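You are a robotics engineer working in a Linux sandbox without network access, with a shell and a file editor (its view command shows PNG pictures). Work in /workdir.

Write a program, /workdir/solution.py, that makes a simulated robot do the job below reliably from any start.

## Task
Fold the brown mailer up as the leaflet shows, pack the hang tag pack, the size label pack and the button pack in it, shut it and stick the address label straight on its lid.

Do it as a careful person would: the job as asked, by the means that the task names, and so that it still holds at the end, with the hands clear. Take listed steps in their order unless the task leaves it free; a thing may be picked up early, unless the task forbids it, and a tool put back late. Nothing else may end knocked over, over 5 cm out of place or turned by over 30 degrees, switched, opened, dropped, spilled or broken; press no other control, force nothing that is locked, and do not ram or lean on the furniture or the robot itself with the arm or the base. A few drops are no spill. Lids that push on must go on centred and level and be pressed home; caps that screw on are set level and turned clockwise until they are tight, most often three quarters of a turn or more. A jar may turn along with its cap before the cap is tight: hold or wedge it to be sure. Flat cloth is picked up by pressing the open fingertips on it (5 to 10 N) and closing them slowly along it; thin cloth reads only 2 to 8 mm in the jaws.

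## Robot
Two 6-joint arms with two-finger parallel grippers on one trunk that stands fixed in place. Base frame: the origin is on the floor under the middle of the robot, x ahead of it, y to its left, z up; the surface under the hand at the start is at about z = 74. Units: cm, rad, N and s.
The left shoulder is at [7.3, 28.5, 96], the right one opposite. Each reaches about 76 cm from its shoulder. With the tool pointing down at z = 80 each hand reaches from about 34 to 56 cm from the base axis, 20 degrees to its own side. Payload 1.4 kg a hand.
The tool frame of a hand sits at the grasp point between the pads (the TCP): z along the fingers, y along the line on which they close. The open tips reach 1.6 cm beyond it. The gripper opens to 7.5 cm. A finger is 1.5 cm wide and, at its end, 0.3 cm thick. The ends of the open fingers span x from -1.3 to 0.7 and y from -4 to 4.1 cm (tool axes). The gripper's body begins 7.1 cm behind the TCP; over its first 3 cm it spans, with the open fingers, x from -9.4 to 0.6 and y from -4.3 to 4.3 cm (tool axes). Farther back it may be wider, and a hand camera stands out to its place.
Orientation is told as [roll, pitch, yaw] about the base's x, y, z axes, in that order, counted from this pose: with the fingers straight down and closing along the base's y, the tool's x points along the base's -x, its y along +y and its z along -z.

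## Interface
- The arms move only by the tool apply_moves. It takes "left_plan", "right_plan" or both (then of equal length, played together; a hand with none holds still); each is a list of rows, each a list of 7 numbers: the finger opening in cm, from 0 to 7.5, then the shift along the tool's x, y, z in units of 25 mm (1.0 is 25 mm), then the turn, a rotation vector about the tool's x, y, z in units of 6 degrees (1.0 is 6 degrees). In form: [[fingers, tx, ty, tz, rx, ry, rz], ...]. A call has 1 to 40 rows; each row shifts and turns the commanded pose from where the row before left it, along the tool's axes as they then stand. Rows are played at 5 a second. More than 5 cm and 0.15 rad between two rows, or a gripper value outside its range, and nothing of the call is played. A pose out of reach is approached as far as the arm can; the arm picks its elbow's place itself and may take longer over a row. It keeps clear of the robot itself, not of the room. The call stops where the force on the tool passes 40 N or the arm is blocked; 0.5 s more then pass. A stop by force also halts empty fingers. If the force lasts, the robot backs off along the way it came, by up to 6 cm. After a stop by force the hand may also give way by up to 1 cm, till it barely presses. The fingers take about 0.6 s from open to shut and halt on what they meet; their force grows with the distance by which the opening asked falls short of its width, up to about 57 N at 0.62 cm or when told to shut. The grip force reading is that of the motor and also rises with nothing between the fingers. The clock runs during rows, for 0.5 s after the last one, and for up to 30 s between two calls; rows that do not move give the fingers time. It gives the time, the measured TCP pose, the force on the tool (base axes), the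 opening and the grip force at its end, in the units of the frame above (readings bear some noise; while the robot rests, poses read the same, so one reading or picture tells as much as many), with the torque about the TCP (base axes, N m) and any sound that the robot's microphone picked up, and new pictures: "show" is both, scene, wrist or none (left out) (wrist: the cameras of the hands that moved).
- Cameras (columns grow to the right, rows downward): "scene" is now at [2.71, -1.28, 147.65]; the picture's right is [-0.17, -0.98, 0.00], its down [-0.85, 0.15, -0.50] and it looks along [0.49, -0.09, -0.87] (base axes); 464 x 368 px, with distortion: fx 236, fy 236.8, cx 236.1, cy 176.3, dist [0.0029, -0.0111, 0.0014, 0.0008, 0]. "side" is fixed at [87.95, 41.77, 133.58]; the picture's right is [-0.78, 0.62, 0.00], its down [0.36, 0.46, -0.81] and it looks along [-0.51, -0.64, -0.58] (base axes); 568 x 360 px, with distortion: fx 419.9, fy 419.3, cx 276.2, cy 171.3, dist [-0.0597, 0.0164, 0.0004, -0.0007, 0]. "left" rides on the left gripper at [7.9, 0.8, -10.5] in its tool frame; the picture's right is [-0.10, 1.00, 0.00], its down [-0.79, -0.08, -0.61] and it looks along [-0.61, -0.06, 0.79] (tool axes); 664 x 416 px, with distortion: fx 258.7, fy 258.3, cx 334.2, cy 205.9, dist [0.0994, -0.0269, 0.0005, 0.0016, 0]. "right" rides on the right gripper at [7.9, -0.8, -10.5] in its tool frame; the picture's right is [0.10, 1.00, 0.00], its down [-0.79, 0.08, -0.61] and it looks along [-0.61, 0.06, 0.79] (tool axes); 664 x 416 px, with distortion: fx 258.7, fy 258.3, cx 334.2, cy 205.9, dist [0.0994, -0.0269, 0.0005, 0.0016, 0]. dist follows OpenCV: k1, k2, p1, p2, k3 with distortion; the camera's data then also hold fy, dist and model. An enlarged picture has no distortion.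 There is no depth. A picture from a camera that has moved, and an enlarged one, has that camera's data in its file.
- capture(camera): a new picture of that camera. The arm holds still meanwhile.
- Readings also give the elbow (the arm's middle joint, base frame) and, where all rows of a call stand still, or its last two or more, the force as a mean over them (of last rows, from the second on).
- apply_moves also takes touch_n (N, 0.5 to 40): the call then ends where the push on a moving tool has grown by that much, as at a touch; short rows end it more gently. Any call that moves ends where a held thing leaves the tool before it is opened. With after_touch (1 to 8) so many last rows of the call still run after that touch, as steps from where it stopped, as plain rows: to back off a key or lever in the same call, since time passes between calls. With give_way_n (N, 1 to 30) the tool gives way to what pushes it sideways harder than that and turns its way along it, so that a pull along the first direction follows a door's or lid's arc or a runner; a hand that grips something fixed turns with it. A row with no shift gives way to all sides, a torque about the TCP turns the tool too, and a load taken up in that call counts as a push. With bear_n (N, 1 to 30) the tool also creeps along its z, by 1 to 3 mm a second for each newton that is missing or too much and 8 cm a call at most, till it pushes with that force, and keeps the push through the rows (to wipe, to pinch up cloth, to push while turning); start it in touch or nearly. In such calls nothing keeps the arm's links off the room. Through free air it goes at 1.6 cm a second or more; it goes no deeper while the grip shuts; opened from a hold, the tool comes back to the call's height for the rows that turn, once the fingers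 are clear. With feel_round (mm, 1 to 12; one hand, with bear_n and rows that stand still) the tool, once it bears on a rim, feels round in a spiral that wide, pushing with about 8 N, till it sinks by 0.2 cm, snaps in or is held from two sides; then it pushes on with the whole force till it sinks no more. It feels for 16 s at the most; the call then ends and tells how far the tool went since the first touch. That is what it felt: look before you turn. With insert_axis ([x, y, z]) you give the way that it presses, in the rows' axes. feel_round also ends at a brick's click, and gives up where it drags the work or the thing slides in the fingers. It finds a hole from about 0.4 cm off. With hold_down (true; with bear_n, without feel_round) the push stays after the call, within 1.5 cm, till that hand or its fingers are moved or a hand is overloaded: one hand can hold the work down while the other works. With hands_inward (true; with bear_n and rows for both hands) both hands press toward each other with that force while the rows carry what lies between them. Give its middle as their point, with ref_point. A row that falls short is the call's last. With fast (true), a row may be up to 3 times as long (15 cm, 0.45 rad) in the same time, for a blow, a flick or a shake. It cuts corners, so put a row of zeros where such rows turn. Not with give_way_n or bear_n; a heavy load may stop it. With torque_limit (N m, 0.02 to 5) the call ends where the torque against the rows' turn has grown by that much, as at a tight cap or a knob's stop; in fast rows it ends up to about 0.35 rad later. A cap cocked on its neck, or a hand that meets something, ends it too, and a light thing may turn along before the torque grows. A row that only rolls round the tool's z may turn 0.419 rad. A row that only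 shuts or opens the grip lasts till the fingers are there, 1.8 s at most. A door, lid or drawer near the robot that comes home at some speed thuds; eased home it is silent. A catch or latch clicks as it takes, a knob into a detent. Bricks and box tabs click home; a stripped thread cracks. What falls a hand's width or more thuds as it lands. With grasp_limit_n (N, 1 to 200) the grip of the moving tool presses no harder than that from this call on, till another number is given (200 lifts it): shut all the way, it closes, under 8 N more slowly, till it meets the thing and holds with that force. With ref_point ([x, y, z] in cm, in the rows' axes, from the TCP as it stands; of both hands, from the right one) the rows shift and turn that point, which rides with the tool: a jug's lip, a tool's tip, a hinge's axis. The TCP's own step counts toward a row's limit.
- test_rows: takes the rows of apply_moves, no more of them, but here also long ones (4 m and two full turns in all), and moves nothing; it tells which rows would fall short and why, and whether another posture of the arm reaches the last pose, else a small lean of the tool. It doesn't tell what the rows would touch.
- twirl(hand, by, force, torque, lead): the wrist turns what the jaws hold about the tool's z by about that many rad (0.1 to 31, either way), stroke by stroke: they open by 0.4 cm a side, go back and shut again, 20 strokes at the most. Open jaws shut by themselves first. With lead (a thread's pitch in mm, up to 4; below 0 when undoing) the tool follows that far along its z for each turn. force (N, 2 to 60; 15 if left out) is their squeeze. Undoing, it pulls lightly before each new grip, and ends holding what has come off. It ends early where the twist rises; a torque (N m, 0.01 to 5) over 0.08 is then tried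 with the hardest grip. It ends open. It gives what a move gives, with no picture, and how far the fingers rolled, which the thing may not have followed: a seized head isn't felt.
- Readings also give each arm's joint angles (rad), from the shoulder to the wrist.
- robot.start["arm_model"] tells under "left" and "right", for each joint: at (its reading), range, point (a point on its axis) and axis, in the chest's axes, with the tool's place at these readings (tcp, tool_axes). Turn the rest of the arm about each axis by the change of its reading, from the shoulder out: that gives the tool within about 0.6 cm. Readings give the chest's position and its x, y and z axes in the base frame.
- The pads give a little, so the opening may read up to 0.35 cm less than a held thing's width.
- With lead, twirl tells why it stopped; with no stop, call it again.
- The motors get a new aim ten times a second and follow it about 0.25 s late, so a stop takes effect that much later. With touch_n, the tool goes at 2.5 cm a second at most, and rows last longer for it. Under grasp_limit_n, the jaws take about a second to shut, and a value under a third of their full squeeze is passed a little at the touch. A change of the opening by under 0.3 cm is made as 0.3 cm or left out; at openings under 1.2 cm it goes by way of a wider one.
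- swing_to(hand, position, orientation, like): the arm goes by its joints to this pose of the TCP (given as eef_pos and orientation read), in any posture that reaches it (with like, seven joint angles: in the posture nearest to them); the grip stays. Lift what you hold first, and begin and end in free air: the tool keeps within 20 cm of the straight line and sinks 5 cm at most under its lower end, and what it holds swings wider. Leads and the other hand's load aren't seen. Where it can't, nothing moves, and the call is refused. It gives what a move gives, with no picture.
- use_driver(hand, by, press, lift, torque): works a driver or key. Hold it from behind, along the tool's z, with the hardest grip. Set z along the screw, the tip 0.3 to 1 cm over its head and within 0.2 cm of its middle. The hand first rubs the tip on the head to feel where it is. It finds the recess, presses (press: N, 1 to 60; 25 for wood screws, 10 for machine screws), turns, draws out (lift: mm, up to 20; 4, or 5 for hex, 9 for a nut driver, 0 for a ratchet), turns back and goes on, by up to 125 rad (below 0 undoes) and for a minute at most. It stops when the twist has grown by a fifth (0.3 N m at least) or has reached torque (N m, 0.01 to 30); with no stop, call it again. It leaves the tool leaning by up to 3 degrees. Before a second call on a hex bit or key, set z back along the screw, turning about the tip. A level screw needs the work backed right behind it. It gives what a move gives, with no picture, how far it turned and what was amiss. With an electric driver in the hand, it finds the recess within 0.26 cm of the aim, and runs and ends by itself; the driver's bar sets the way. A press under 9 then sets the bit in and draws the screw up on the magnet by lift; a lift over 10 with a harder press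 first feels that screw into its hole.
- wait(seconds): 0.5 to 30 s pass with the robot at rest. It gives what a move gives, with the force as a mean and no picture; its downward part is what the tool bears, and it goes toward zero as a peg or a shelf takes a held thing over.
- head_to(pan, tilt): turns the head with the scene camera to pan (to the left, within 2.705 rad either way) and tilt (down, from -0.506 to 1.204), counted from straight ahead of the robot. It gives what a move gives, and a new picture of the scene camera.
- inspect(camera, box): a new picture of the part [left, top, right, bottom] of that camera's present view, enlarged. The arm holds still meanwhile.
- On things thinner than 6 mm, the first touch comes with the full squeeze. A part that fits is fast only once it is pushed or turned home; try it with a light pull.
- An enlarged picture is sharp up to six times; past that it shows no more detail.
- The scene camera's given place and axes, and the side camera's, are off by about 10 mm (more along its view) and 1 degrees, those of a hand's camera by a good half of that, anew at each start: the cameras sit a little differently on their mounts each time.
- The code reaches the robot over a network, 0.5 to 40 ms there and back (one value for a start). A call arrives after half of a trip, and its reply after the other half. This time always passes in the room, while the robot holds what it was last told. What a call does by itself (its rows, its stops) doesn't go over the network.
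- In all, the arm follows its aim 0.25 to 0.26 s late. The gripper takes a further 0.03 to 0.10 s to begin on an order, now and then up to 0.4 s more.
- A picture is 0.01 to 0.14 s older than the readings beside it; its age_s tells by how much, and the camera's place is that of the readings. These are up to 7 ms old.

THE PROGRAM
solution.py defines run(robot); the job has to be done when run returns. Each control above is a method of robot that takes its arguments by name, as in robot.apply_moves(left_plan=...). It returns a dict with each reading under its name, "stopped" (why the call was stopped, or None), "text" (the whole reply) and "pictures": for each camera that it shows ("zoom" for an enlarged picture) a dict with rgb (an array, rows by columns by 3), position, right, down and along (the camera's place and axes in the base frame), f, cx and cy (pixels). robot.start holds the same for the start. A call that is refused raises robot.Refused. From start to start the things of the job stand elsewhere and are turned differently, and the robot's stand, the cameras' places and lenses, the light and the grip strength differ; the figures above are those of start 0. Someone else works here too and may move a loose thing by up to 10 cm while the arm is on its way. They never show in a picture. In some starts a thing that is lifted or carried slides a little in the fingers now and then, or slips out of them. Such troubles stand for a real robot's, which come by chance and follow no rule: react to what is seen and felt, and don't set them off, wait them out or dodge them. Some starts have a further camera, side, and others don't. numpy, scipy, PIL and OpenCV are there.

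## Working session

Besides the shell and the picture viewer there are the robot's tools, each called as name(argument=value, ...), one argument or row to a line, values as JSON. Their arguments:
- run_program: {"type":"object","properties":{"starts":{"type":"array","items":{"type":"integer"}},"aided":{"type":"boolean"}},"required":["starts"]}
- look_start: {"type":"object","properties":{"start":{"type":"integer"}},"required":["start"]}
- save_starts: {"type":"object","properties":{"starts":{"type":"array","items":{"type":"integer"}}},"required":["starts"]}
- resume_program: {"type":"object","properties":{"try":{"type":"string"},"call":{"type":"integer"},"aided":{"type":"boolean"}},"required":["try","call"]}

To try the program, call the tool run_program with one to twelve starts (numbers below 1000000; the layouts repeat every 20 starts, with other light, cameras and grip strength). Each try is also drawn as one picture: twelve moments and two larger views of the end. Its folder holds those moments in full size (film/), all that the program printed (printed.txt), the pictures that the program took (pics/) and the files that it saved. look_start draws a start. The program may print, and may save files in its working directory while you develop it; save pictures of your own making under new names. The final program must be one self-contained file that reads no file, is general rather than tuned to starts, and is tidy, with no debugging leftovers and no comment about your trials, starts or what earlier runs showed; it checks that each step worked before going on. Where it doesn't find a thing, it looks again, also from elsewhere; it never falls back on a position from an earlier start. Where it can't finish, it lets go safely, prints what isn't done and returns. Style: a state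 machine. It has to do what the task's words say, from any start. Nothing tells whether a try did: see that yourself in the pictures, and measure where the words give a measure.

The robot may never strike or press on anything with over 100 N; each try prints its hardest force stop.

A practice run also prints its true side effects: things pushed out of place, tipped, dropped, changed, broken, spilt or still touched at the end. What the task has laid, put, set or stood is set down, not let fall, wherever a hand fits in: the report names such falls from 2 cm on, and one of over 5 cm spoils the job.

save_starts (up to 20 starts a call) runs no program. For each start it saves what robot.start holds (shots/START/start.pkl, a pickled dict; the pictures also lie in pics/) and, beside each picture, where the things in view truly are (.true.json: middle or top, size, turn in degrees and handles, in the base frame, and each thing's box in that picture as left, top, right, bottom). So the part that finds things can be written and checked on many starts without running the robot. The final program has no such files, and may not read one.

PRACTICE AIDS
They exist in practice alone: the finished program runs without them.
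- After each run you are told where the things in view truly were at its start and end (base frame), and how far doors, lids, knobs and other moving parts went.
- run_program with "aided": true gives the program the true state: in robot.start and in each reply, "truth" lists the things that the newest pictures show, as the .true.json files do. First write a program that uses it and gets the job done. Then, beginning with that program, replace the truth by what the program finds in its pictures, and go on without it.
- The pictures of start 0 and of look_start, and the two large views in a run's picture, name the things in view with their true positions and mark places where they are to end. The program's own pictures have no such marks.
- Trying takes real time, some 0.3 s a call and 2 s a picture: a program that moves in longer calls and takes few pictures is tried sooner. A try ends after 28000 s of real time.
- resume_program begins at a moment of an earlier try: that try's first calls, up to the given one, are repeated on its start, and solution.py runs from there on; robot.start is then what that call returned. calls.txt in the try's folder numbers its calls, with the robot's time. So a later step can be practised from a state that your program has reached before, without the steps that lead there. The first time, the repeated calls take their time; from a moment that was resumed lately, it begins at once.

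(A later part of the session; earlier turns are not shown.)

```bash
cd /workdir; sed -n 1,250p p4_fold.py
```

```text
# ---------------------------------------------------------------- folding

def moment(stiffness, angle, rest=-np.inf):
    """What a crease holds against being bent to an angle (N cm): it is a spring until it yields."""
    return stiffness * np.clip(angle - rest, 0, 0.4 * angle + 9.6)


def sprung_back(angle):
    """Where a crease comes to rest after it was bent to an angle."""
    return 0.6 * (angle - 16)


def landing(stop):
    """The stops that bring a hand down slowly, since a bump counts as a high force."""
    hovering = [stop._replace(p=stop.p + up * UP, push=FREE) for up in (1.2, 0.8, 0.5, 0.25, 0)]
    return hovering + [stop._replace(push=share * stop.push) for share in (0.15, 0.35, 1)]


class Folder(Bench):
    """The hands' work on the mailer. Each step leaves in self.folds what it expects the creases to be."""

    # ---- holding and letting go

    def press_on(self, h, spot, R, force):
        self.travel(h, self.at((*spot, 5), R, 0, CORNER))
        self.move(h, landing(self.at((*spot, CARD), R, 0, CORNER, -force * UP)))

    def lift_off(self, h, up=8, out=0):
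        p, R = self.hands.goal(h)
        self.move(h, [Stop(p + shift, R) for shift in (FREE, 1.5 * UP, vec(0, SIDE[h] * out, up))])

    def pinch_wall(self, h, force=10):
        """Takes a finished side wall between the fingers and presses it on the table."""
        def astride(z, g, n=0):
            return self.at((1 - 0.7 * (z - 3), 8.5 * SIDE[h], z), ahead(35) @ down(180), g, TIP, -n * UP)

        self.travel(h, astride(10, 3.5))
        self.move(h, astride(3, 3.5))
        self.hands.rest(h, 0)
        self.holding[h] = astride(3, 0, force)
        self.move(h, self.holding[h])

    def off_hold(self):
        """The shift (x, y) and the turn that take a held box to where both hands have room at it."""
        return self.work_place() - (1, 0, 3) - vec(*self.centre[:2], self.yaw)

    def shift_hold(self, h):
        """Slides the box that a hand holds back to its place; by an ear it cannot be turned."""
        most = vec(3, 3, 12 * self.locked(h))
        stop, (*shift, turn) = self.holding[h], np.clip(self.off_hold(), -most, most)
        self.holding[h] = stop._replace(p=self.centre + (*shift, 0) + yawed(turn) @ (stop.p - self.centre), R=yawed(turn) @ stop.R)
        self.move(h, [stop._replace(push=-2 * UP)] + [self.holding[h]._replace(push=-2 * UP)] * 2 + [self.holding[h]], step=1, turn=3)
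        self.centre, self.yaw = self.centre + (*shift, 0), self.yaw + turn

    def let_go(self, h, back=9):
        hands = self.hands
        p, R = hands.pose(h)
        self.holding.pop(h, None)
        self.move(h, Stop(p, R))
        hands.rest(h, min(7.5, max(3.0, hands.width(h) + 1)), options=dict(grasp_limit_n=200))
        while back > 1 and not hands.reaches(h, Stop(p - back * R[:, 2], R)):
            back -= 1
        self.move(h, Stop(p - back * R[:, 2], R))

    def press_ridge(self, h):
        """Holds the box down with the fingertips astride the outer corner of a side wall."""
        s, R = SIDE[h], tool(h, 8, 55, 180)
        upper = vec(0, np.sign(R[2, 1]) * 0.65, 1.6)
        stops = [self.at((-1, s * (8.25 + out), WALL_TOP + up), R, 1.3, upper, n * vec(0, -0.12 * s, -1))
                 for up, out, n in ((4, 4, 0), (0.5, 2, 0), (0.4, -0.2, 0), (0, -0.2, 3), (0, 0, 16))]
        self.travel(h, stops[0])
        self.move(h, stops[1:])

    # ---- flaps that lie on the table

    def stroke(self, h, flap, choices, out, length, angle, most_lean):
        """One fingertip stands on the card behind a crease. The other closes on the flap's edge and takes it up as the hand leans back.

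        choices are pairs of a point on the crease and a tool attitude, the squarest first, which a flat flap needs.
        Gives the angle at which the flap is to come to rest.
        """
        hands, out, obstacles = self.hands, vec(*out, 0), self.obstacles(but=flap)
        axis, flat = np.cross(out, UP), angle < 8
        press = -(18 if flat else 13) * UP
        reach, height = length * vec(*cos_sin(angle))

        def heel(g):
            return vec(0.6, -np.sign(R[:, 1] @ out) * g / 2, 1.6)

        def stand(lean, g, push=FREE, up=0.0, asked=None):
            return self.at(foot + up * UP, rot(axis * np.radians(lean)) @ R, asked or g, heel(g), push)

        def footing():
            return vec(*self.where(h, heel(hands.width(h)))[:2], CARD)

        def by_leaning(base, asked):
            stops = []
            for lean in np.r_[[1, 5, 9, 13] if flat else [1, 7, 13], np.linspace(13, most_lean, (most_lean - 13) // 8 + 2)[1:]]:
                c, s = cos_sin(lean)
                inward, downward = (np.interp(lean, [17, 40], x) for x in ([5, 2.5], [18, 12])) if flat else (2, 13)
                span = base * c + np.sqrt(max(1, length ** 2 - (base * s + height) ** 2))
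                stops.append(stand(lean, span, -downward * UP - inward * out, asked=asked))
            return stops, lean, angle + lean

        def by_closing(base):
            top = min(most_lean, 45, np.degrees(np.arcsin(min(1, (length - 1.5) / max(base, 0.1)))))
            peak, stops = min(168, 90 + top + np.degrees(np.arcsin(min(1, base * cos_sin(top)[0] / length)))), []
            for a in np.linspace(angle, peak, int(abs(peak - angle) / 8) + 2):
                lean = np.interp(a, [angle, 130, 150, 170], [0, top, top, top - 15 * (base > length - 0.3)])
                c, s = cos_sin(a - lean)
                span = base * cos_sin(lean)[0] + length * c if c > 0 else base * cos_sin(a)[1] / s
                stops.append(stand(lean, np.clip(span + 0.25, 1.25, 7.5), press - 3 * out * (a > 90)))
            return stops, lean, peak

        leans, behind = range(most_lean, 24, -5), min(7.1 - reach, length + 0.3)
        plans = list(product(choices, leans[:-1])) if flat else [(choice, lean) for lean in leans for choice in choices]
        for needed, (choice, most_lean) in product((0.2, -1), plans):
            crease, R = vec(*choice[0], CARD), choice[1]
            foot = crease - behind * out
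            stops, lean, _ = by_leaning(behind, 7.5) if angle < 31 else by_closing(behind)
            if self.room_at(h, [stand(lean, 7.5, press), stand(-4, 7.5, press - 3 * out)] + stops[::-2], obstacles) > needed:
                break
        else:
            raise Trouble(f"there is no room to raise the {flap} flap")
        tilt, footed, squeeze = (-4.5, press - 5 * out, 10) if flat else (-3, press - 3 * out, 7)
        self.travel(h, self.eased(h, stand(-4, 7.5, up=height + 3)))
        self.move(h, landing(stand(tilt - 1, 7.5, footed)) + [stand(tilt, 7.5, footed)] * 2)
        foot = footing()
        behind = (crease - foot) @ out
        asked = behind + reach - 1.8
        if angle < 31:
            self.move(h, [stand(tilt + a, 7.1, footed, asked=asked) for a in np.linspace(0, 1.5, 6)], options=dict(grasp_limit_n=squeeze))
            foot = footing()
            if angle > 12 and hands.width(h) < asked + 0.6:
                angle = max(31, np.degrees(np.arccos(np.clip((hands.width(h) - behind) / length, 0, 1))))
        stops, lean, peak = by_leaning(hands.width(h) - reach, asked) if angle < 31 else by_closing(behind)
        self.move(h, stops + stops[-1:] * 2, turn=8.2, options=dict(grasp_limit_n=squeeze if angle < 31 else 16))
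        foot = footing()
        self.move(h, [stand(lean, g, -12 * UP) for g in np.linspace(hands.width(h), 7.5, 4)[[1, 2, 3, 3]]], options=dict(grasp_limit_n=200))
        foot = footing()
        self.move(h, [stand(lean, 7.5), stand(lean, 7.5, up=1.5), self.eased(h, stand(lean / 2, 7.5, up=length + 2.5))], turn=8.2)
        return max(angle, sprung_back(peak))

    def crease_inner_wall(self, h):
        s, top = SIDE[h], self.folds[h + " top"]
        choices = [((-1, 15.45 * s), ahead(forward) @ down(180)) for forward in (8, 2, 15)]
        self.folds[h + " inner"] = self.stroke(h, h + " inner", choices, (0, s), 6.3, top + self.folds[h + " inner"], 55) - top

    def fold_back_ear(self, side):
        name, s = side + " back ear", SIDE[side]
        choices = [((8.3, 8.5 * s), ahead(forward) @ down(180)) for forward in (3, 7, 11, 15, 22, 30)]
        self.folds[name] = self.stroke("right", name, choices, (0, s), 5.15, self.folds[name], 50 if self.folds[name] < 31 else 40)

    def raise_front(self):
        choices = [((-5.67, v), leftward(skew) @ down(270)) for skew in (4, 12, 25) for v in (-3.5, 3.5)]
        self.folds["front"] = self.stroke("right", "front", choices, (-1, 0), 6.18, self.folds["front"], 50)

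    # ---- flaps that stand

    def set_front(self):
        """Pushes the front wall over with the back of a shut finger until its ears give, so that it stays upright."""
        def pushing(angle, load, off=(0, 0, 0)):
            Q, t = self.frame("front", {"front": angle})
            outward, normal = -Q[:, 0], Q[:, 2]
            R = ahead(np.interp(angle, [60, 75, 115], [10, 20, 38])) @ leftward(10) @ down(270)
            s = np.sign(R[:, 1] @ (normal - outward))
            flank = R @ vec(0, -s * 0.19, 0.98)
            flank = unit(flank * (1, 0, 1))
            tip = Q @ vec(-11.85, -4, 0) + t + 1.2 * (flank if flank @ normal < 0 else -outward)
            return self.at(tip + off, R, 0, vec(0, s * 0.22, 1.6), load * moment(0.374, angle) / (5 if angle > 70 else 6.18) * normal)

        start = self.folds["front"]
        self.press_on("left", (3, 6), tool("left", 20, 30, 130), 15)
        self.travel("right", pushing(start, 0, (-2, 0, 4)))
        self.move("right", [pushing(start, 0, (back, 0, 0)) for back in (-1.5, -0.7, 0)]
                  + [pushing(a, 1) for a in (72, 80, 90, 100, 110, 118, 124, 128, 131, 133) if a > start])
        for loads in ((1.2, 1.4, 1.7, 2), (2.3, 2.6, 2.9, 3.2, 3.2, 3.2)):
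            self.move("right", [pushing(133 + 3.5 * load, load) for load in loads])
        self.move("right", [pushing(*x) for x in ((138, 2), (133, 1), (120, 0.7), (100, 0.4), (80, 0), (70, 0), (70, 0, (0, 0, 5)))])
        self.folds.update({"front": 84, "left front ear": -8, "right front ear": -8})
        self.lift_off("left")

    def fold_front_ear(self, h):
        """Pinches the ear from above and turns it right round."""
        hands, s, name = self.hands, SIDE[h], h + " front ear"

        def pinching(angle, g=None, up=0.0):
            Q, t = self.frame(name, {name: angle})
            z, x = Q[:, 0], -s * Q[:, 1]
            return self.at(Q @ vec(-9.07 - up, 12.2 * s, CARD / 2) + t, np.c_[x, np.cross(z, x), z], g, CORNER)

        self.press_on(OTHER[h], (1, -13 * s), tool(OTHER[h], 10, 25, 180), 15)
        start = first = self.folds[name]
        while first < start + 45 and not hands.reaches(h, pinching(first), 0.04):
            first += 2
        R = pinching(first).R
        above, astride = (Stop(stop.p + (stop.R - R) @ CORNER, R, 4) for stop in (pinching(start, up=6), pinching(start)))
        self.travel(h, above)
        self.move(h, [astride, pinching(first, 3), pinching(first + 3, 0)])
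        hands.rest(h, 0)
        self.move(h, [pinching(a) for a in [*np.arange(first + 10, 166, 12), 166, 166, *np.linspace(166, 88, 7)]])
        hands.rest(h, 2.5, rows=1)
        self.move(h, pinching(88, 2.5, 7))
        self.folds[name] = 86
        self.lift_off(OTHER[h])

    def crease_outer_wall(self, h):
        """Pinches the raised inner wall and takes the outer wall up by it."""
        hands, s = self.hands, SIDE[h]
        start, top, rest = self.folds[h + " outer"], self.folds[h + " top"], self.folds[h + " inner"]

        def pinching(outer, inner, g=None, up=0.0, load=0):
            folds = {h + " outer": outer, h + " inner": inner - top}
            (Q, t), R = self.frame(h + " inner", folds), leftward(-s * (90 - outer - inner)) @ ahead(forward) @ down(180)
            push = load * moment(0.255, outer, start) / 6.5 * self.frame(h + " outer", folds)[0][:, 2]
            return self.at(Q @ vec(0, 19.4 * s, CARD / 2) + t - up * R[:, 2], R, g, CORNER, push)

        def approach():
            stop, R = pinching(start, top + rest), pinching(start, steep).R
            return [Stop(stop.p + (stop.R - R) @ CORNER - back * R[:, 2], R, 4) for back in (5, 0)]

        things, rooms = cKDTree(np.vstack([self.feeder_points(), self.pack_points()])), {}
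        for steep, forward in product((max(top + rest, 55 - start), max(top + rest, 63 - start)), (15, 21, 27, 33)):
            rooms[steep, forward] = min(0.4, self.room_at(h, approach() + [pinching(90, 25, load=1), pinching(46, 36, 3, 7)], things))
        steep, forward = max(rooms, key=rooms.get)
        above, astride = approach()
        self.press_on(OTHER[h], (0, -3 * s), tool(OTHER[h], 10, 32, 180), 15)
        self.travel(h, above)
        self.move(h, [astride, pinching(start, steep, 3), pinching(start, steep, 0)])
        hands.rest(h, 0)
        self.move(h, [pinching(a, np.interp(a, [40, 90], [steep, 25]), load=1) for a in [*np.arange(start + 10, 90, 10), 90, 90]])
        self.move(h, [pinching(*x) for x in ((75, 28), (60, 32), (46, 36))])
        hands.rest(h, 3, rows=1)
        self.move(h, pinching(46, 36, 3, 7))
        self.folds[h + " outer"] = 42
        self.lift_off(OTHER[h])

    def hold_back_up(self):
        """Cranks the back wall up by its ears, hand over hand; the left hand then keeps it up and the box down.

        While both hands have an ear they take the mailer farther out, where the side walls can be pressed.
        The ear is held a little open, which keeps the left wrist out of the right one's way.
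        """
        hands = self.hands

        def take_ear(h):
            name = h + " back ear"
            riding = self.frame(name, {name: 90})[0].T @ ahead(3) @ down(180)
```

```bash
cd /workdir; sed -n 250,482p p4_fold.py
```

```text
            riding = self.frame(name, {name: 90})[0].T @ ahead(3) @ down(180)

            def pinching(angle, g=None, back=0.0, press=0.0, ear=self.folds[name]):
                Q, t = self.frame(name, {"back": angle, name: ear})
                return self.at(Q @ (vec(9.3, 10.3 * SIDE[h], CARD / 2) - back * riding[:, 2]) + t, Q @ riding, g, TIP, -press * UP)

            self.travel(h, pinching(self.folds["back"], 4, 7))
            self.move(h, pinching(self.folds["back"], 4))
            hands.rest(h, 0, rows=1)
            return pinching

        right = take_ear("right")
        self.move("right", [right(a, press=1.5) for a in np.linspace(self.folds["back"], 46, 7)])
        self.folds["back"] = 46
        left = take_ear("left")
        self.centre, self.yaw = vec(*self.work_place()[:2] - (1, 0), TABLE), 0.0
        hands.move(step=1, turn=3, left=[left(46, press=1)] * 2, right=[right(46, press=1)] * 2)
        self.move("right", right(46, 0))
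        hands.rest("right", 3, rows=1)
        self.move("right", right(46, 3, 8))
        self.travel("right", PARKED["right"])
        held = left(86, press=8, ear=78)
        tip, edge = yawed(self.yaw) @ leftward(2.5) @ yawed(-self.yaw), self.world((0, 8.83, 0.1))
        self.holding["left"] = held._replace(p=edge + tip @ (held.p - edge), R=tip @ held.R)
        self.move("left", [left(a, press=2) for a in np.linspace(46, 86, 7)] + [held, self.holding["left"]])
        self.folds["back"] = 86

    def let_back_down(self):
        """Lowers the held back wall to where it rests before letting go, since springing back it would tip the mailer over."""
        (p, R), (Q0, t0) = self.hands.pose("left"), self.frame("back", {})
        frames = [self.frame("back", {"back": a}) for a in np.linspace(self.folds["back"], 40, 8)]
        self.move("left", [self.at(Q @ Q0.T @ (self.local(p) - t0) + t, Q @ Q0.T @ yawed(-self.yaw) @ R, 0, FREE, -2 * UP) for Q, t in frames])
        self.folds["back"] = 43
        self.let_go("left")

    def roll_wall(self, h):
        """One fingertip rolls the inner wall over the ears while the other backs the outer wall; then the palm presses the tabs home."""
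        hands, s, forward, radius = self.hands, SIDE[h], ahead(46) @ down(180), 4.3
        outer0, top0, inner0 = (self.folds[f"{h} {name}"] for name in ("outer", "top", "inner"))

        def rolling(outer, top, inner, off=0.0, load=1):
            outer, top, inner = max(outer, outer0), max(top, top0), max(top + inner, top0 + inner0) - max(top, top0)
            folds = {h + " outer": outer, h + " top": top, h + " inner": inner}
            (Q, t), (P, c) = self.frame(h + " inner", folds), self.frame(h + " outer", folds)
            lead = Q @ vec(2.7, s * (15.81 + radius), 0) + t
            across = lead - (P @ vec(2.7, s * 11.4, -0.1) + c)
            lean = np.clip(np.degrees(np.arctan2(across[2], -s * across[1])), 2, np.interp(outer, [45, 85], [38, 54]))
            g = np.clip(across @ P[:, 2] / cos_sin(lean + outer - 90)[0], np.clip(np.linalg.norm(across), 1.3, 5), 7.5)
            g = min(g, np.interp(outer - outer0, [0, 30], [1.6, 7.5]))
            closing = np.clip((top + inner - 125) / 30, 0, 1)
            push = (1 - closing) * moment(0.24, inner, inner0 - 3) / radius * Q[:, 2] + (outer > 85) * vec(0.3, -1.5 * s, -2 * closing)
            return self.at(lead - off * Q[:, 2], leftward(-s * lean) @ forward, g, vec(0.3, -s * g / 2, 1.6), load * push)

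        def astride(z, g, force=0, u=2.7):
            return self.at((u, s * 8.45, z), forward, g, TIP, -force * UP)._replace(part=PALM)

        clear = rolling(0, 0, 0, off=2, load=0)
        self.travel(h, clear._replace(p=clear.p + yawed(self.yaw) @ vec(-3, 2 * s, 6)))
        self.move(h, [clear._replace(p=clear.p + yawed(self.yaw) @ vec(-2, 1.5 * s, 1)), clear, rolling(0, 0, 0, load=0)])
        self.move(h, [rolling(*x) for x in ((55, 3, 36), (70, 6, 44), (85, 8, 60), (88, 10, 74), (89, 12, 88))])
        self.move(h, [rolling(*x) for x in ((89, 12, 104), (89, 12, 118), (89, 18, 126), (90, 32, 125), (90, 48, 124))])
        self.move(h, [astride(2.2, 1.3, 6), astride(1.9, 1.3, 12), astride(1.9, 1.3, 12)])
        try:
            home = self.seat_tabs(h)
        except Trouble:
            home = hands.clicks >= 2
            self.move(OTHER[h], self.holding[OTHER[h]])
        self.folds.update(zip((h + " outer", h + " top", h + " inner"), (90, 85, 95) if home else (52, 36, 75)))
        self.move(h, [Stop(*hands.pose(h), 1.3, -3 * UP, PALM), astride(2.7, 1.3)], options=dict(grasp_limit_n=200))
        self.move(h, [astride(2.7, 3 if home else 7)] * 3 + [astride(11, None, u=-4.3)])

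    def seat_tabs(self, h):
        """With the palm on the wall's top, the hand rolls until its inner fingertip holds the tabs over their slots.

        It then presses and rolls back little by little, which takes the friction off until they click in.
        """
        hands = self.hands

        def press(force, roll):
            p, R = hands.pose(h)
            rolled = yawed(self.yaw) @ leftward(SIDE[h] * roll) @ ahead(46) @ down(180)
            self.move(h, [Stop(p + (R - rolled) @ PALM, rolled, 1.3, -force * UP, PALM)] * 3)
            return np.linalg.norm(hands.last[h + "_contact_force"])

        hands.clicks = 0
        for light, most, firm, least in ((4, 7.5, 27, 6), (4, 7.5, 29, 0), (8, 7.5, 30, 0), (3, 10.5, 31, 0)):
            for roll in (0, most / 2, most):
                press(light, roll)
            force, felt = 20, press(20, most)
            for roll in [most, *np.arange(most, least - 1, -1.5), least]:
                if hands.clicks >= 2:
                    return True
                force += min(0.7 * (firm - felt), 6, firm + 1 - force)
                felt = press(force, roll)
        return hands.clicks >= 2

    # ---- the lid

    def crease_wings(self):
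        """Both hands pinch the lid's wings and turn them in, one after the other."""
        c, s = cos_sin(48)

        def pinching(h, angle, g=None, back=0.0, turn=0.0):
            z, x = vec(-c, -SIDE[h] * s, 0), vec(-s, SIDE[h] * c, 0)
            Q, t = self.frame(h + " wing", {h + " wing": angle})
            R = Q @ leftward(SIDE[h] * turn) @ np.c_[x, np.cross(z, x), z]
            return self.at(Q @ (vec(19.37, SIDE[h] * 11.56, CARD / 2) - back * z) + t, R, g)

        def both(angles, *how):
            self.hands.move(**{h: [pinching(h, a, *how) for a in angles[h]] for h in SIDE})

        start, rest = {h: self.folds[h + " wing"] for h in SIDE}, sprung_back(120)
        for h in SIDE:
            self.travel(h, pinching(h, start[h], 4, 5, 12))
        both({h: [start[h]] for h in SIDE}, 4)
        both({h: [start[h]] * 4 for h in SIDE}, 0)
        both({"left": np.linspace(start["left"], 90, 11).clip(None, 30), "right": np.linspace(start["right"], 132, 11).clip(None, 120)})
        both({"left": [30] * 6, "right": np.linspace(120, 50, 6)})
        both({"left": np.linspace(36, 132, 9).clip(None, 120), "right": [50] * 9})
        both({"left": np.linspace(120, rest, 5), "right": np.linspace(50, rest, 5)})
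        both({h: [rest] * 2 for h in SIDE}, 2.5)
        both({h: [rest] for h in SIDE}, 2.5, 6)
        self.folds.update({h + " wing": rest for h in SIDE})

    def flatten_wings(self):
        """With one finger behind the lid, each hand wipes its wing round and pinches it flat, so that it stays square."""
        Q, t = self.frame("lid", {"back": 88})

        def wiping(h, angle, slack, load=1.0, out=0.0, up=0.0, radius=4.2):
            rest = self.folds[h + " wing"]
            c, s = cos_sin(rest if angle is None else angle)
            depth = radius * s - CARD / 2 * c + CARD / 2
            g = np.clip(depth + slack, 0, 7.5)
            point = Q @ vec(18.97 + up, SIDE[h] * (7.66 + radius * c + CARD / 2 * s + out), depth - max(g, 0.6) / 2) + t
            push = load * moment(0.22, angle or 0, rest) / radius * s
            return self.at(point, tool(h, 5 + 2 * up, 55, 90), g, vec(-0.55, 0, 1.6), vec(0, -SIDE[h] * push, 0))

        def both(steps, **how):
            self.hands.move(**{h: [wiping(h, *step) for step in steps] for h in SIDE}, **how)

        for h in SIDE:
            self.travel(h, wiping(h, None, 2.5, 0, 5, 4))
        both([(None, 2.5, 0, 2.5), (None, 2.5, 0)])
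        both([step for step in ((75, 2.3), (90, 2), (105, 1.8), (118, 1.5), (130, 1.1), (140, 0.7)) if step[0] > self.folds["left wing"]])
        both([(150, 0.3, 0.7), (160, 0, 0.3), (170, -2, 0)], options=dict(grasp_limit_n=15))
        both([(172, -2, 0)] * 6)
        both([(164, 0.3, 0), (152, 0.6, 0.3), (138, 0.9, 0.3), (125, 1.2, 0, 0, 0, 5), (115, 1.2, 0, 1, 0, 6.6)], options=dict(grasp_limit_n=200))
        both([(90, 1.2, 0, 3, 0, 6.2), (90, 1.2, 0, 6, 3, 6.2)])
        self.folds.update({h + " wing": 90 for h in SIDE})

    def crease_tuck(self):
        """Pinches the tuck flap from above and bends it forward."""
        hands, lid0, tuck0 = self.hands, self.folds["lid"], self.folds["tuck"]

        def pinching(lid, tuck, lean, g=0.0, off=-CARD / 2, up=0.0):
            Q, t = self.frame("tuck", {"lid": lid, "tuck": max(tuck, tuck0)})
            R = ahead(lean) @ down(270)
            return self.at(Q @ vec(26.85 + up, 0, -off) + t, R, g, vec(0, np.sign(R[0, 1]) * g / 2, 1.6))

        top = 85
        while top > 60 and not hands.reaches("right", pinching(-15, top, top - 15), 0.06):
            top -= 3
        self.press_ridge("left")
        self.travel("right", pinching(lid0, 0, 35, 4, 2, 4))
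        self.move("right", [pinching(lid0, *x) for x in ((0, 30, 4, 1.8), (8, 28, 2.5, 0.6), (16, 26, 1.2, 0.2), (25, 25))])
        hands.rest("right", 0)
        bends = (-5, 36), (-9, 47), (-13, 58), (-15, top), (-15, top), (-9, 55), (-3, 45), (0, 36)
        self.move("right", [pinching(lid, tuck, lid + tuck) for lid, tuck in bends])
        self.move("right", [pinching(0, 36, 36, 4, 1.85, up) for up in (0, 0, 3)])
        self.folds["tuck"] = 33
        self.lift_off("left", 4, 4)

    def shut_lid(self):
        """The front fingertip curls the tuck flap in and draws the lid down; the rear one lands on the lid and presses it home."""
        span, v, rear = 5.4, 1.5, np.sign(down(270)[0, 1])
        lid0, tuck0 = self.folds["lid"], self.folds["tuck"]

        def curling(lid, tuck, clear=0.0, lean=None, load=1, off=0.0, radius=3.7):
            folds = {"back": 90, "lid": lid, "tuck": tuck}
            (Q, t), (L, e) = self.frame("tuck", folds), self.frame("lid", folds)
            front = Q @ vec(22.95 + radius, v, -off) + t
            along, _, depth = L.T @ (front - e)
            along -= np.sqrt(max(0, span ** 2 - (depth + clear) ** 2))
            (c, s), on_tuck = cos_sin(tuck), moment(0.33, tuck, tuck0) / radius
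            lacking = moment(0.65, lid, lid0) - on_tuck * (radius + 11 * c)
            push = on_tuck * Q[:, 2] + (lacking / max(11 * s, 5) * Q[:, 0] if clear else lacking / (along - 11.97) * L[:, 2])
            if lean is None:
                lean = np.degrees(np.arctan2(*(L @ vec(along, v, -clear) + e - front)[[2, 0]]))
            return self.at(front, ahead(lean) @ down(270), span, vec(0, -rear * span / 2, 1.6), load * push)

        def pressing(lid, force, lean=-2, g=7.5, off=0.0):
            L, e = self.frame("lid", {"back": 90, "lid": lid})
            return self.at(L @ vec(17.4, v, -off) + e, ahead(lean) @ down(270), g, vec(0, rear * g / 2, 1.6), force * L[:, 2])

        self.press_ridge("left")
        if self.tucked():
            self.travel("right", pressing(lid0, 0, off=4))
            self.move("right", [pressing(lid, 0) for lid in np.arange(lid0 - 12, lid0 + 8, 3).clip(None, 92)])
        else:
            self.travel("right", curling(lid0, tuck0, 1, 30, 0, 2, 6.2))
            self.move("right", [curling(lid0, tuck0, 1, 28, 0, 1.5), curling(lid0, tuck0, 1, 24, 0, 0.2)]
                      + [curling(max(lid, lid0), max(tuck, tuck0 + more), 1, lean) for lid, tuck, more, lean in ((14, 45, 8, 20), (28, 55, 14, 16))])
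            curl = [(36, 65, 1, 14), (39, 78, 1.2), (41, 90, 1), (42, 100, 0.7), (43, 108, 0.3), (45, 113), (49, 114), (53, 114), (58, 114), (63, 113), (68, 111)]
            self.steer("right", [curling(*x) for x in curl] + [curling(71, 109, radius=3.2)] + [curling(73, 107, radius=2.9)] * 3)
            self.move("right", [pressing(*x) for x in ((74, 8, 12, 6.1), (75, 8, 10, 6.5), (76, 8, 7, 7), (77, 8, 3), (77, 8, 3))])
        self.move("right", [pressing(*x) for x in ((79, 8), (83, 9), (83, 9), (89, 11), (89, 11), (92, 16), (92, 16), (92, 16)) if x[0] > min(lid0, 88)])
        self.move("right", [pressing(90, 0), pressing(88, 0, off=3), pressing(88, 0, off=8)])
        self.folds.update({"lid": 91, "tuck": 88})
        self.lift_off("left", 4, 4)

    def tucked(self):
        """Whether the end of the tuck flap is behind the front wall."""
        Q, t = self.frame("tuck", {})
        u, _, z = Q @ vec(28.45, 0, 0) + t
        return u > -6.5 and z < 5.5 or self.folds["lid"] > 80 and self.folds["tuck"] > 75

    def lid_gap(self):
        """By how many degrees the lid rises towards the front."""
        return 180 - self.folds["back"] - self.folds["lid"]

    def raise_lid(self):
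        """Bends a lid that has sprung half open back up, with the back of a shut finger against its flap's edge."""
        def lifting(lid, load=1.0, off=(0, 0, 0)):
            (Q, t), R = self.frame("tuck", {"back": 90, "lid": lid}), ahead(np.interp(lid, [-20, 40], [25, 42])) @ down(270)
            return self.at(Q @ vec(28.45, 0, CARD) + t + off, R, 0, vec(0, np.sign(R[0, 1]) * 0.65, -0.6), vec(1.5 * load, 0, 0))

        start = self.folds["lid"]
        self.press_ridge("left")
        self.travel("right", lifting(start, 0, (-4, 0, 3)))
        self.move("right", [lifting(start, 0, (-1.5, 0, -0.5))] + [lifting(lid) for lid in [*np.arange(start, -24, -9), -24, -24]])
        self.move("right", [lifting(lid, 0) for lid in (-12, 0, 12, 20)] + [lifting(20, 0, (-3, 0, 4))])
        self.folds["lid"] = 2
        self.lift_off("left", 4, 4)
```

```bash
cd /workdir; sed -n 1,300p p5_job.py
```

```text
# ---------------------------------------------------------------- moving things

# Places on the blank for the left and the right fingertip to slide it by.
DRAG_SPOTS = [((0, 13), (0, -13)), ((16, 0), (-9, 0)), ((-9, 0), (16, 0)), ((0, -13), (0, 13))]
LABEL_PLACE = vec(0, -2.1, LID_TOP)      # as the leaflet shows it from above
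LABEL_SLIP = 0.4                         # by how much the label draws out of the fingers as it is peeled
LABEL_DROOP = 5                          # by how much the label hangs more steeply than the fingers that hold it


def pack_stop(centre, camera, lean, g, up=0.0):
    """The right hand across a pack, leaning about the line on which its fingers close."""
    c, s = cos_sin(lean)
    R = yawed(camera - 180) @ ahead(lean) @ down(180)
    return Stop(centre + yawed(camera) @ vec(lean / 25, 0, 0.7 * c + 0.65 * abs(s) - 0.5 + up) - 0.9 * R[:, 2], R, g)


def stack_place(level):
    """The middle of a pack in the box, with so many under it."""
    return vec(0.6, 0, CARD + (level + 0.5) * 1.7)


class Packer(Folder):
    """Slides the mailer about, and handles the packs and the label."""

    # ---- the mailer

    def way_to_place(self):
        """The blank's poses on its way to the work place, clear of what stays where it is."""
        start, goal = vec(*self.centre[:2], wrap(self.yaw)), self.work_place()
        fixed = np.vstack([self.feeder_points(), self.leaflet, np.linspace((10, self.wall, 0), (80, self.wall, 0), 70)])

        def through(*poses):
            return np.vstack([start] + [np.linspace(a, b, int(np.abs((b - a) / (1.5, 1.5, 4)).max()) + 2)[1:] for a, b in zip((start,) + poses, poses)])

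        turning_places = [goal[:2] + (dx, dy) for dx in (0, 3, 6) for dy in (-4, 0, 4)]
        ways = [through(goal)] + [through(vec(*p, start[2]), vec(*p, 0), goal) for p in turning_places]
        return min(ways, key=lambda way: sum(0.1 + max(0, 1.4 - blank_gap(pose, fixed)) ** 2 for pose in way))

    def slide_blank(self, way):
        """Slides the blank along the first part of its way under two pressed fingertips."""
        hands, obstacles = self.hands, self.obstacles()
        way = way[np.abs(way[:, 2] - way[0, 2]) < 36]
        spots = max(DRAG_SPOTS, key=lambda pair: (yawed(way[[0, -1], 2].mean())[:2, :2] @ np.subtract(*pair))[1])
        plans = {}
        for h, spot in zip(SIDE, spots):
            options = []
            for lean in (0, 15, -12, 30):
                for shift in (0, 3.5, -3.5):
                    point = vec(*spot, CARD) + shift * (vec(1, 0, 0) if spot[0] == 0 else vec(0, 1, 0))
                    R = ahead(lean) @ down(180)
                    stops = [Stop(vec(x, y, TABLE) + yawed(yaw) @ point - R @ CORNER, R, 0, FREE, CORNER) for x, y, yaw in way]
                    options.append((min(1.5, self.room_at(h, stops[::3] + stops[-1:], obstacles)), stops))
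            plans[h] = max(options, key=lambda option: option[0])[1]
        for h, (first, *_) in plans.items():
            self.travel(h, first._replace(p=first.p + 4 * UP))
        hands.move(**{h: landing(stops[0]._replace(push=-9 * UP)) for h, stops in plans.items()})
        offsets = {h: hands.pose(h)[0] - stops[0].p for h, stops in plans.items()}

        def sliding(h):
            stops = plans[h]
            headings = [unit(b.p - a.p + 1e-9) for a, b in zip(stops, stops[1:])]
            return [stop._replace(p=stop.p + offsets[h], push=6 * (0.8 * heading - UP)) for stop, heading in zip(stops, headings[:1] + headings)]

        hands.move(step=1, **{h: sliding(h) for h in SIDE})
        ends = {h: sliding(h)[-1] for h in SIDE}
        hands.move(**{h: [end._replace(p=end.p + (end.p - hands.pose(h)[0]) * (1, 1, 0))] * 2 for h, end in ends.items()})
        hands.move(**{h: [Stop(hands.pose(h)[0] + up * UP, ends[h].R) for up in (0, 5)] for h in SIDE})
        self.centre, self.yaw = vec(*way[-1, :2], TABLE), way[-1, 2]

    def carry_box(self):
        """Takes the box by its finished side walls and slides it to the work place."""
        hands = self.hands
        for h in SIDE:
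            self.pinch_wall(h, 0)
        holds = {h: (self.local(hands.goal(h)[0]), yawed(-self.yaw) @ hands.goal(h)[1]) for h in SIDE}
        *place, self.yaw = self.work_place()
        self.centre = vec(*place, TABLE)
        hands.move(step=1, turn=3, **{h: [self.at(p, R, 0, FREE)] * 2 for h, (p, R) in holds.items()})
        for h in SIDE:
            self.let_go(h)

    # ---- the packs

    def grasp(self, name, centre, yaw, leans=(0, 10, -12, 20, 30, -25, 40, 50), skews=(0, 18, -18)):
        """The camera side and the least lean with which the right hand can take a pack there."""
        obstacles = self.obstacles(but=name)
        for lean, skew, camera in product(leans, skews, (yaw, yaw + 180)):
            g = PACKS[name].size[1] + (3 if skew else 2)
            if self.room_at("right", [pack_stop(centre, camera + skew, lean, g, up) for up in (0, 6)], obstacles, True) > 0.3:
                return camera + skew, lean

    @staticmethod
    def in_way(name, place, way, spare=0.0):
        """Whether a pack would be touched by the sliding blank, or be too near it at the end for the fingers."""
        points = block(*place, PACKS[name].size, 1.5)
        return blank_gap(way[-1], points) < 2.4 + spare or any(blank_gap(pose, points) < 1 + spare for pose in way)

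    def free_spot(self, name, lean, way):
        """A place beside the blank's way where a pack can be put down with this lean and taken again upright."""
        size, others, (_, _, z) = PACKS[name].size, cKDTree(self.pack_points(but=name)), self.packs[name][0]
        spots = [(vec(x, y, z), yaw) for x in np.arange(max(25, self.table_front + 5.5), 57, 1.0)
                 for y in np.arange(max(-40, self.wall + 6), -18, 1.0) for yaw in (180, 225, 135, 270)]
        corners = vec((28, -34), (54, -34), (54, -22))
        for place in sorted(spots, key=lambda spot: np.linalg.norm(spot[0][:2] - corners, axis=1).min() + 3 * (spot[1] != 180)):
            room = block(*place, size + (0, 3, 0), 1.5)
            if room[:, 1].min() < self.wall + 1 or others.query(room)[0].min() < 1 or self.in_way(name, place, way, 0.8):
                continue
            if (put := self.grasp(name, *place, [lean], [0])) and self.grasp(name, *place, (0, 10)):
                return place[0], put[0]

    def take_pack(self, name, camera, lean):
        """Looks again from above the pack, and lifts it if it is still there."""
        hands, (centre, yaw) = self.hands, self.packs[name]
        g = PACKS[name].size[1] + (3 if abs(wrap(camera - yaw, 180)) > 5 else 2)
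        self.travel("right", pack_stop(centre, camera, lean, g, 6))
        seen = fit_pack(self.hand_view("right"), name, centre, yaw)
        if seen is None or np.linalg.norm(seen[0] - centre) > 2:
            raise Trouble(f"the {name} is not where it was")
        centre, camera = seen[0], camera + wrap(seen[1] - yaw, 180)
        self.move("right", [pack_stop(centre, camera, lean, g, up) for up in (2.5, 0)])
        hands.rest("right", 0, rows=3, options=dict(grasp_limit_n=15))
        self.held["right"] = name, pack_stop(centre, camera, lean, 0)
        del self.packs[name]
        self.check_held(name)
        self.move("right", pack_stop(centre, camera, lean, 0, 4))
        self.check_held(name)

    def check_held(self, name):
        if abs(self.hands.width("right") - PACKS[name].size[1]) > 0.7:
            del self.held["right"]
            raise Trouble(f"the {name} is not in the fingers")

    def put_pack(self, name, stop_at):
        """Sets the held pack down; stop_at gives the hand's stop at a height over its place."""
        hands = self.hands
        self.move("right", [stop_at(1.5), stop_at(0.5), stop_at(0), stop_at(0)._replace(push=-3 * UP)])
        self.check_held(name)
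        del self.held["right"]
        hands.rest("right", PACKS[name].size[1] + 0.8, options=dict(grasp_limit_n=200))
        self.move("right", [stop_at(0.3)._replace(g=None), stop_at(3)._replace(g=None)])

    def put_pack_back(self):
        """Sets the held pack down where it was taken."""
        name, stop = self.held["right"]
        self.check_held(name)
        self.travel("right", stop._replace(p=stop.p + 4 * UP), load=3.5)
        self.put_pack(name, lambda up: stop._replace(p=stop.p + up * UP))

    def shift_pack(self, name, way):
        """Brings a pack towards where it is out of the way and easy to reach; false if there is no such place."""
        found = self.grasp(name, *self.packs[name])
        spot = found and self.free_spot(name, found[1], way)
        if not spot:
            return not self.grasp(name, *self.packs[name], (0, 10, -12, 20)) and self.draw_pack_in(name)
        if np.linalg.norm(spot[0] - self.packs[name][0]) < 1.2 and abs(wrap(spot[1] - found[0], 180)) < 10:
            return False
        self.take_pack(name, *found)
        self.travel("right", pack_stop(*spot, found[1], 0, 4), load=3.5)
        self.put_pack(name, lambda up: pack_stop(*spot, found[1], 0, up))
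        self.packs[name] = spot
        return True

    def draw_pack_in(self, name):
        """Draws a pack that cannot be grasped into the open, the fingertips pressed on it or hooked behind it; false if there is no room."""
        (centre, yaw), obstacles, options = self.packs[name], self.obstacles(but=name), []
        off, size = centre - vec(42, -26, 0), PACKS[name].size
        for turn, lean, camera in product((0, 30, -30, 70, -70), (20, 35, 0, 45, 60), (180, 270, 90, 0)):
            axes = yawed(np.degrees(np.arctan2(off[1], off[0])) + turn)
            R, g, out = axes @ ahead(lean) @ down(camera), 0 if camera % 180 else 3, axes[:, 0]
            if lean <= 35:
                way = [(0, up, 0) for up in (6, 2.6, 2.1, 1.7)] + [(back, 1.7, 4) for back in (0, 0, 3, 6)] + [(6, 1.7, 0), (6, 6, 0)]
            else:
                behind = ((block(centre, yaw, size) - centre) @ out).max() + 1.5 + lean / 50
                way = [(back - behind, up, 0) for back, up in ((1, 6), (0, 2.5), (0, 1), (5, 1), (9.5, 1), (8.5, 1.3), (9.5, 6))]
            stops = [Stop(vec(*centre[:2], TABLE + up) - back * out - R @ CORNER, R, g, -n * (UP + 0.4 * (back > 0) * out), CORNER) for back, up, n in way]
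            swept = np.vstack([block(centre - back * out, yaw, size, 1.5) for back in (3, 7)])
            room = min(self.room_at("right", stops[::2], obstacles), obstacles.query(swept)[0].min(), swept[:, 1].min() - self.wall)
            options.append((min(room, 1) - abs(turn) / 100 - 0.2 * (g == 0) - 0.3 * (lean > 35), stops))
        room, stops = max(options, key=lambda option: option[0])
        if room > -1:
            self.travel("right", stops[0])
            self.move("right", stops[1:], step=1.2)
        return room > -1

    def pack(self, name, camera, lean, level):
        """Lays a pack in the middle of the box, on top of those that are there."""
        def over(up, u=0.0, v=0.0, forward=9):
            stop = pack_stop(stack_place(level) + (u, v, 0.2 + up), 270, lean, 0)
            return self.at(stop.p + 0.9 * stop.R[:, 2], ahead(forward) @ stop.R, 0, vec(0, 0, 0.9))

        high = 8.5 - 1.7 * level
        self.take_pack(name, camera, lean)
        self.travel("right", over(high, -1.6, -19, 15), load=3.5)
        self.check_held(name)
        self.move("right", over(high, -0.9, 0, 15))
        self.put_pack(name, over)
        self.move("right", [over(*x)._replace(g=None) for x in ((high, -1.1, 0, 15), (high + 1, -3.6, -6, 15))])

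    def in_box(self, view, name, level):
        """Whether a pack is seen lying on top of the others, clear of where the lid's flaps go."""
        place = self.world(stack_place(level))
        for shift, turn in product(((0, 0, 0), (0, 2.5, 0), (0, -2.5, 0), (2, 0, 0), (-2, 0, 0)), (90, 60, 120)):
            if found := fit_pack(view, name, place + shift, self.yaw + turn):
                return (abs(self.local(block(*found, PACKS[name].size))) < (5.9, 8.2, LID_TOP)).all()
        return False

    # ---- the label

    def take_label(self):
        """Pinches the label's free end and peels it off the feeder."""
        def pinching(along, up, g, lean):
            centre, heading = self.label
            R = yawed(heading) @ ahead(lean) @ down(90)
            return Stop(centre + yawed(heading) @ vec(along - LABEL_GRIP, 0, up) - R @ TIP, R, g)

        lean = next((a for a in (60, 55, 50) if all(self.hands.reaches("left", pinching(-4, up, 0, a)) for up in (0, 6))), 45)
        self.travel("left", pinching(-3, 7, 2.6, lean - 15))
        seen = fit_label(self.hand_view("left"), *self.label)
        if seen is None or np.linalg.norm(seen[0] - self.label[0]) > 2:
            raise Trouble("the label is not where it was")
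        self.label = seen
        self.move("left", [pinching(*x, 2.6, lean) for x in ((-4, 3), (-4, 0.6), (-2.5, 0.2), (0, 0.2), (0, 0.2))])
        self.move("left", [pinching(0, 0.4, 1.3, lean)] + [pinching(0, 0.7, 0, lean)] * 3)
        self.held["left"] = "label", pinching(0, 0.7, 0, lean)
        self.move("left", [pinching(*x, 0, lean) for x in ((0, 1.5), (0.3, 3), (0.3, 4.5), (-1, 7))], step=1)

    def label_in_fingers(self, axes):
        """Looks with the right hand's camera at the label that hangs over the lid; gives its shift and turn if it is seen."""
        for v, z, inward in ((-4, 16, 3), (-8, 15, 12)):
            stops = [self.at(LABEL_PLACE + (u, v, z), tool("right", 8, inward, 80), 7.5) for u in (6, 4, 2, 0, -2)]
            self.travel("right", next((stop for stop in stops if self.hands.reaches("right", stop, 0)), stops[-1]))
            if (seen := fit_hanging_label(self.hand_view("right"), self.world(self.where("left")), axes)) is not None:
                return seen

    def stick_label(self):
        """Lays the held label on the lid, far end first; the right hand holds it down while the left one lets go."""
        def laying(u, up, g=0.0):
            return self.at(LABEL_PLACE + (u - LABEL_SLIP, 0, up) + shift, turn @ ahead(lean) @ down(90), g)

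        def sloping(angle, up=0.0):
            c, s = cos_sin(angle)
            return laying(4.05 - 6.8 * c, 6.8 * s + up)

        shift, turn = np.zeros(3), np.eye(3)
        for lean in (60, 57, 54, 51, 48):
            if self.hands.leeway("left", laying(-5.8, 2)) > 0.5:
                break
        slope = 90 - lean + LABEL_DROOP
        hanging = ahead(-slope)
        self.travel("left", sloping(slope, 2.6), load=6)
        seen = self.label_in_fingers(yawed(self.yaw) @ hanging)
        if seen is None:
            self.travel("right", PARKED["right"])
            self.travel("left", LOOKOUT["left"]._replace(g=0), load=6)
            if self.spot(search_label, fit_label):
                del self.held["left"]
                raise Trouble("the label is still on the feeder")
            self.travel("left", sloping(slope, 2.6), load=6)
        else:
            across, twist = seen
            turn = hanging @ yawed(-twist) @ hanging.T
            shift = LABEL_GRIP * hanging[:, 0] - turn @ hanging @ vec(LABEL_GRIP, across, 0)
        self.move("left", [sloping(slope, 0.5)] * 2 + [sloping(angle) for angle in np.linspace(slope - 3, 7, 4)], step=1)
        holding = [self.at(LABEL_PLACE + (1.5, v, up), tool("right", 5, 35, 90), 0, CORNER, -n * UP) for v, up, n in ((-3, 5, 0), (0, 1, 0), (0, 0, 0), (0, 0, 6))]
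        self.travel("right", holding[0])
        self.move("right", holding[1:])
        del self.held["left"]
        self.move("left", [laying(-2.5, 1.1, 1.3)] * 3)
        self.move("left", [laying(*x, 1.3) for x in ((-3.5, 1.2), (-5, 1.4), (-5.8, 2))], step=1)
        self.lift_off("right", 5, 6)
        self.lift_off("left", 4, 3)
        self.travel("left", LOOKOUT["left"])

    def rub_label(self):
        """Presses the label down all along its length."""
        def touching(u, up, n=0):
            return self.at(LABEL_PLACE + (u, 0, up), ahead(10) @ down(180), 3.6, CORNER, -n * UP)

        self.travel("right", touching(3, 4))
        self.move("right", [touching(u, *x) for u in (3.2, 1.6, 0, -1.6, -3.2) for x in ((1,), (0,), (0, 8), (0, 8), (0,), (1,))])
        self.lift_off("right", 5)

    def label_on_lid(self, view):
        """The label's distance from its place on the lid and its turn, if it is seen there."""
        place = self.world(LABEL_PLACE)
        for shift in ((0, 0, 0), (0, 2, 0), (0, -2, 0), (2, 0, 0), (-2, 0, 0)):
            if found := fit_label(view, place + shift, self.yaw):
                return np.linalg.norm((found[0] - place)[:2]), wrap(found[1] - self.yaw)


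# ---------------------------------------------------------------- the job

class State(Enum):
    SURVEY = "finding the things"
    CALIBRATE = "calibrating the hands"
    PLACE = "putting the blank in its place"
    INNER_WALLS = "creasing the inner walls"
    BACK_EARS = "folding the back ears"
```

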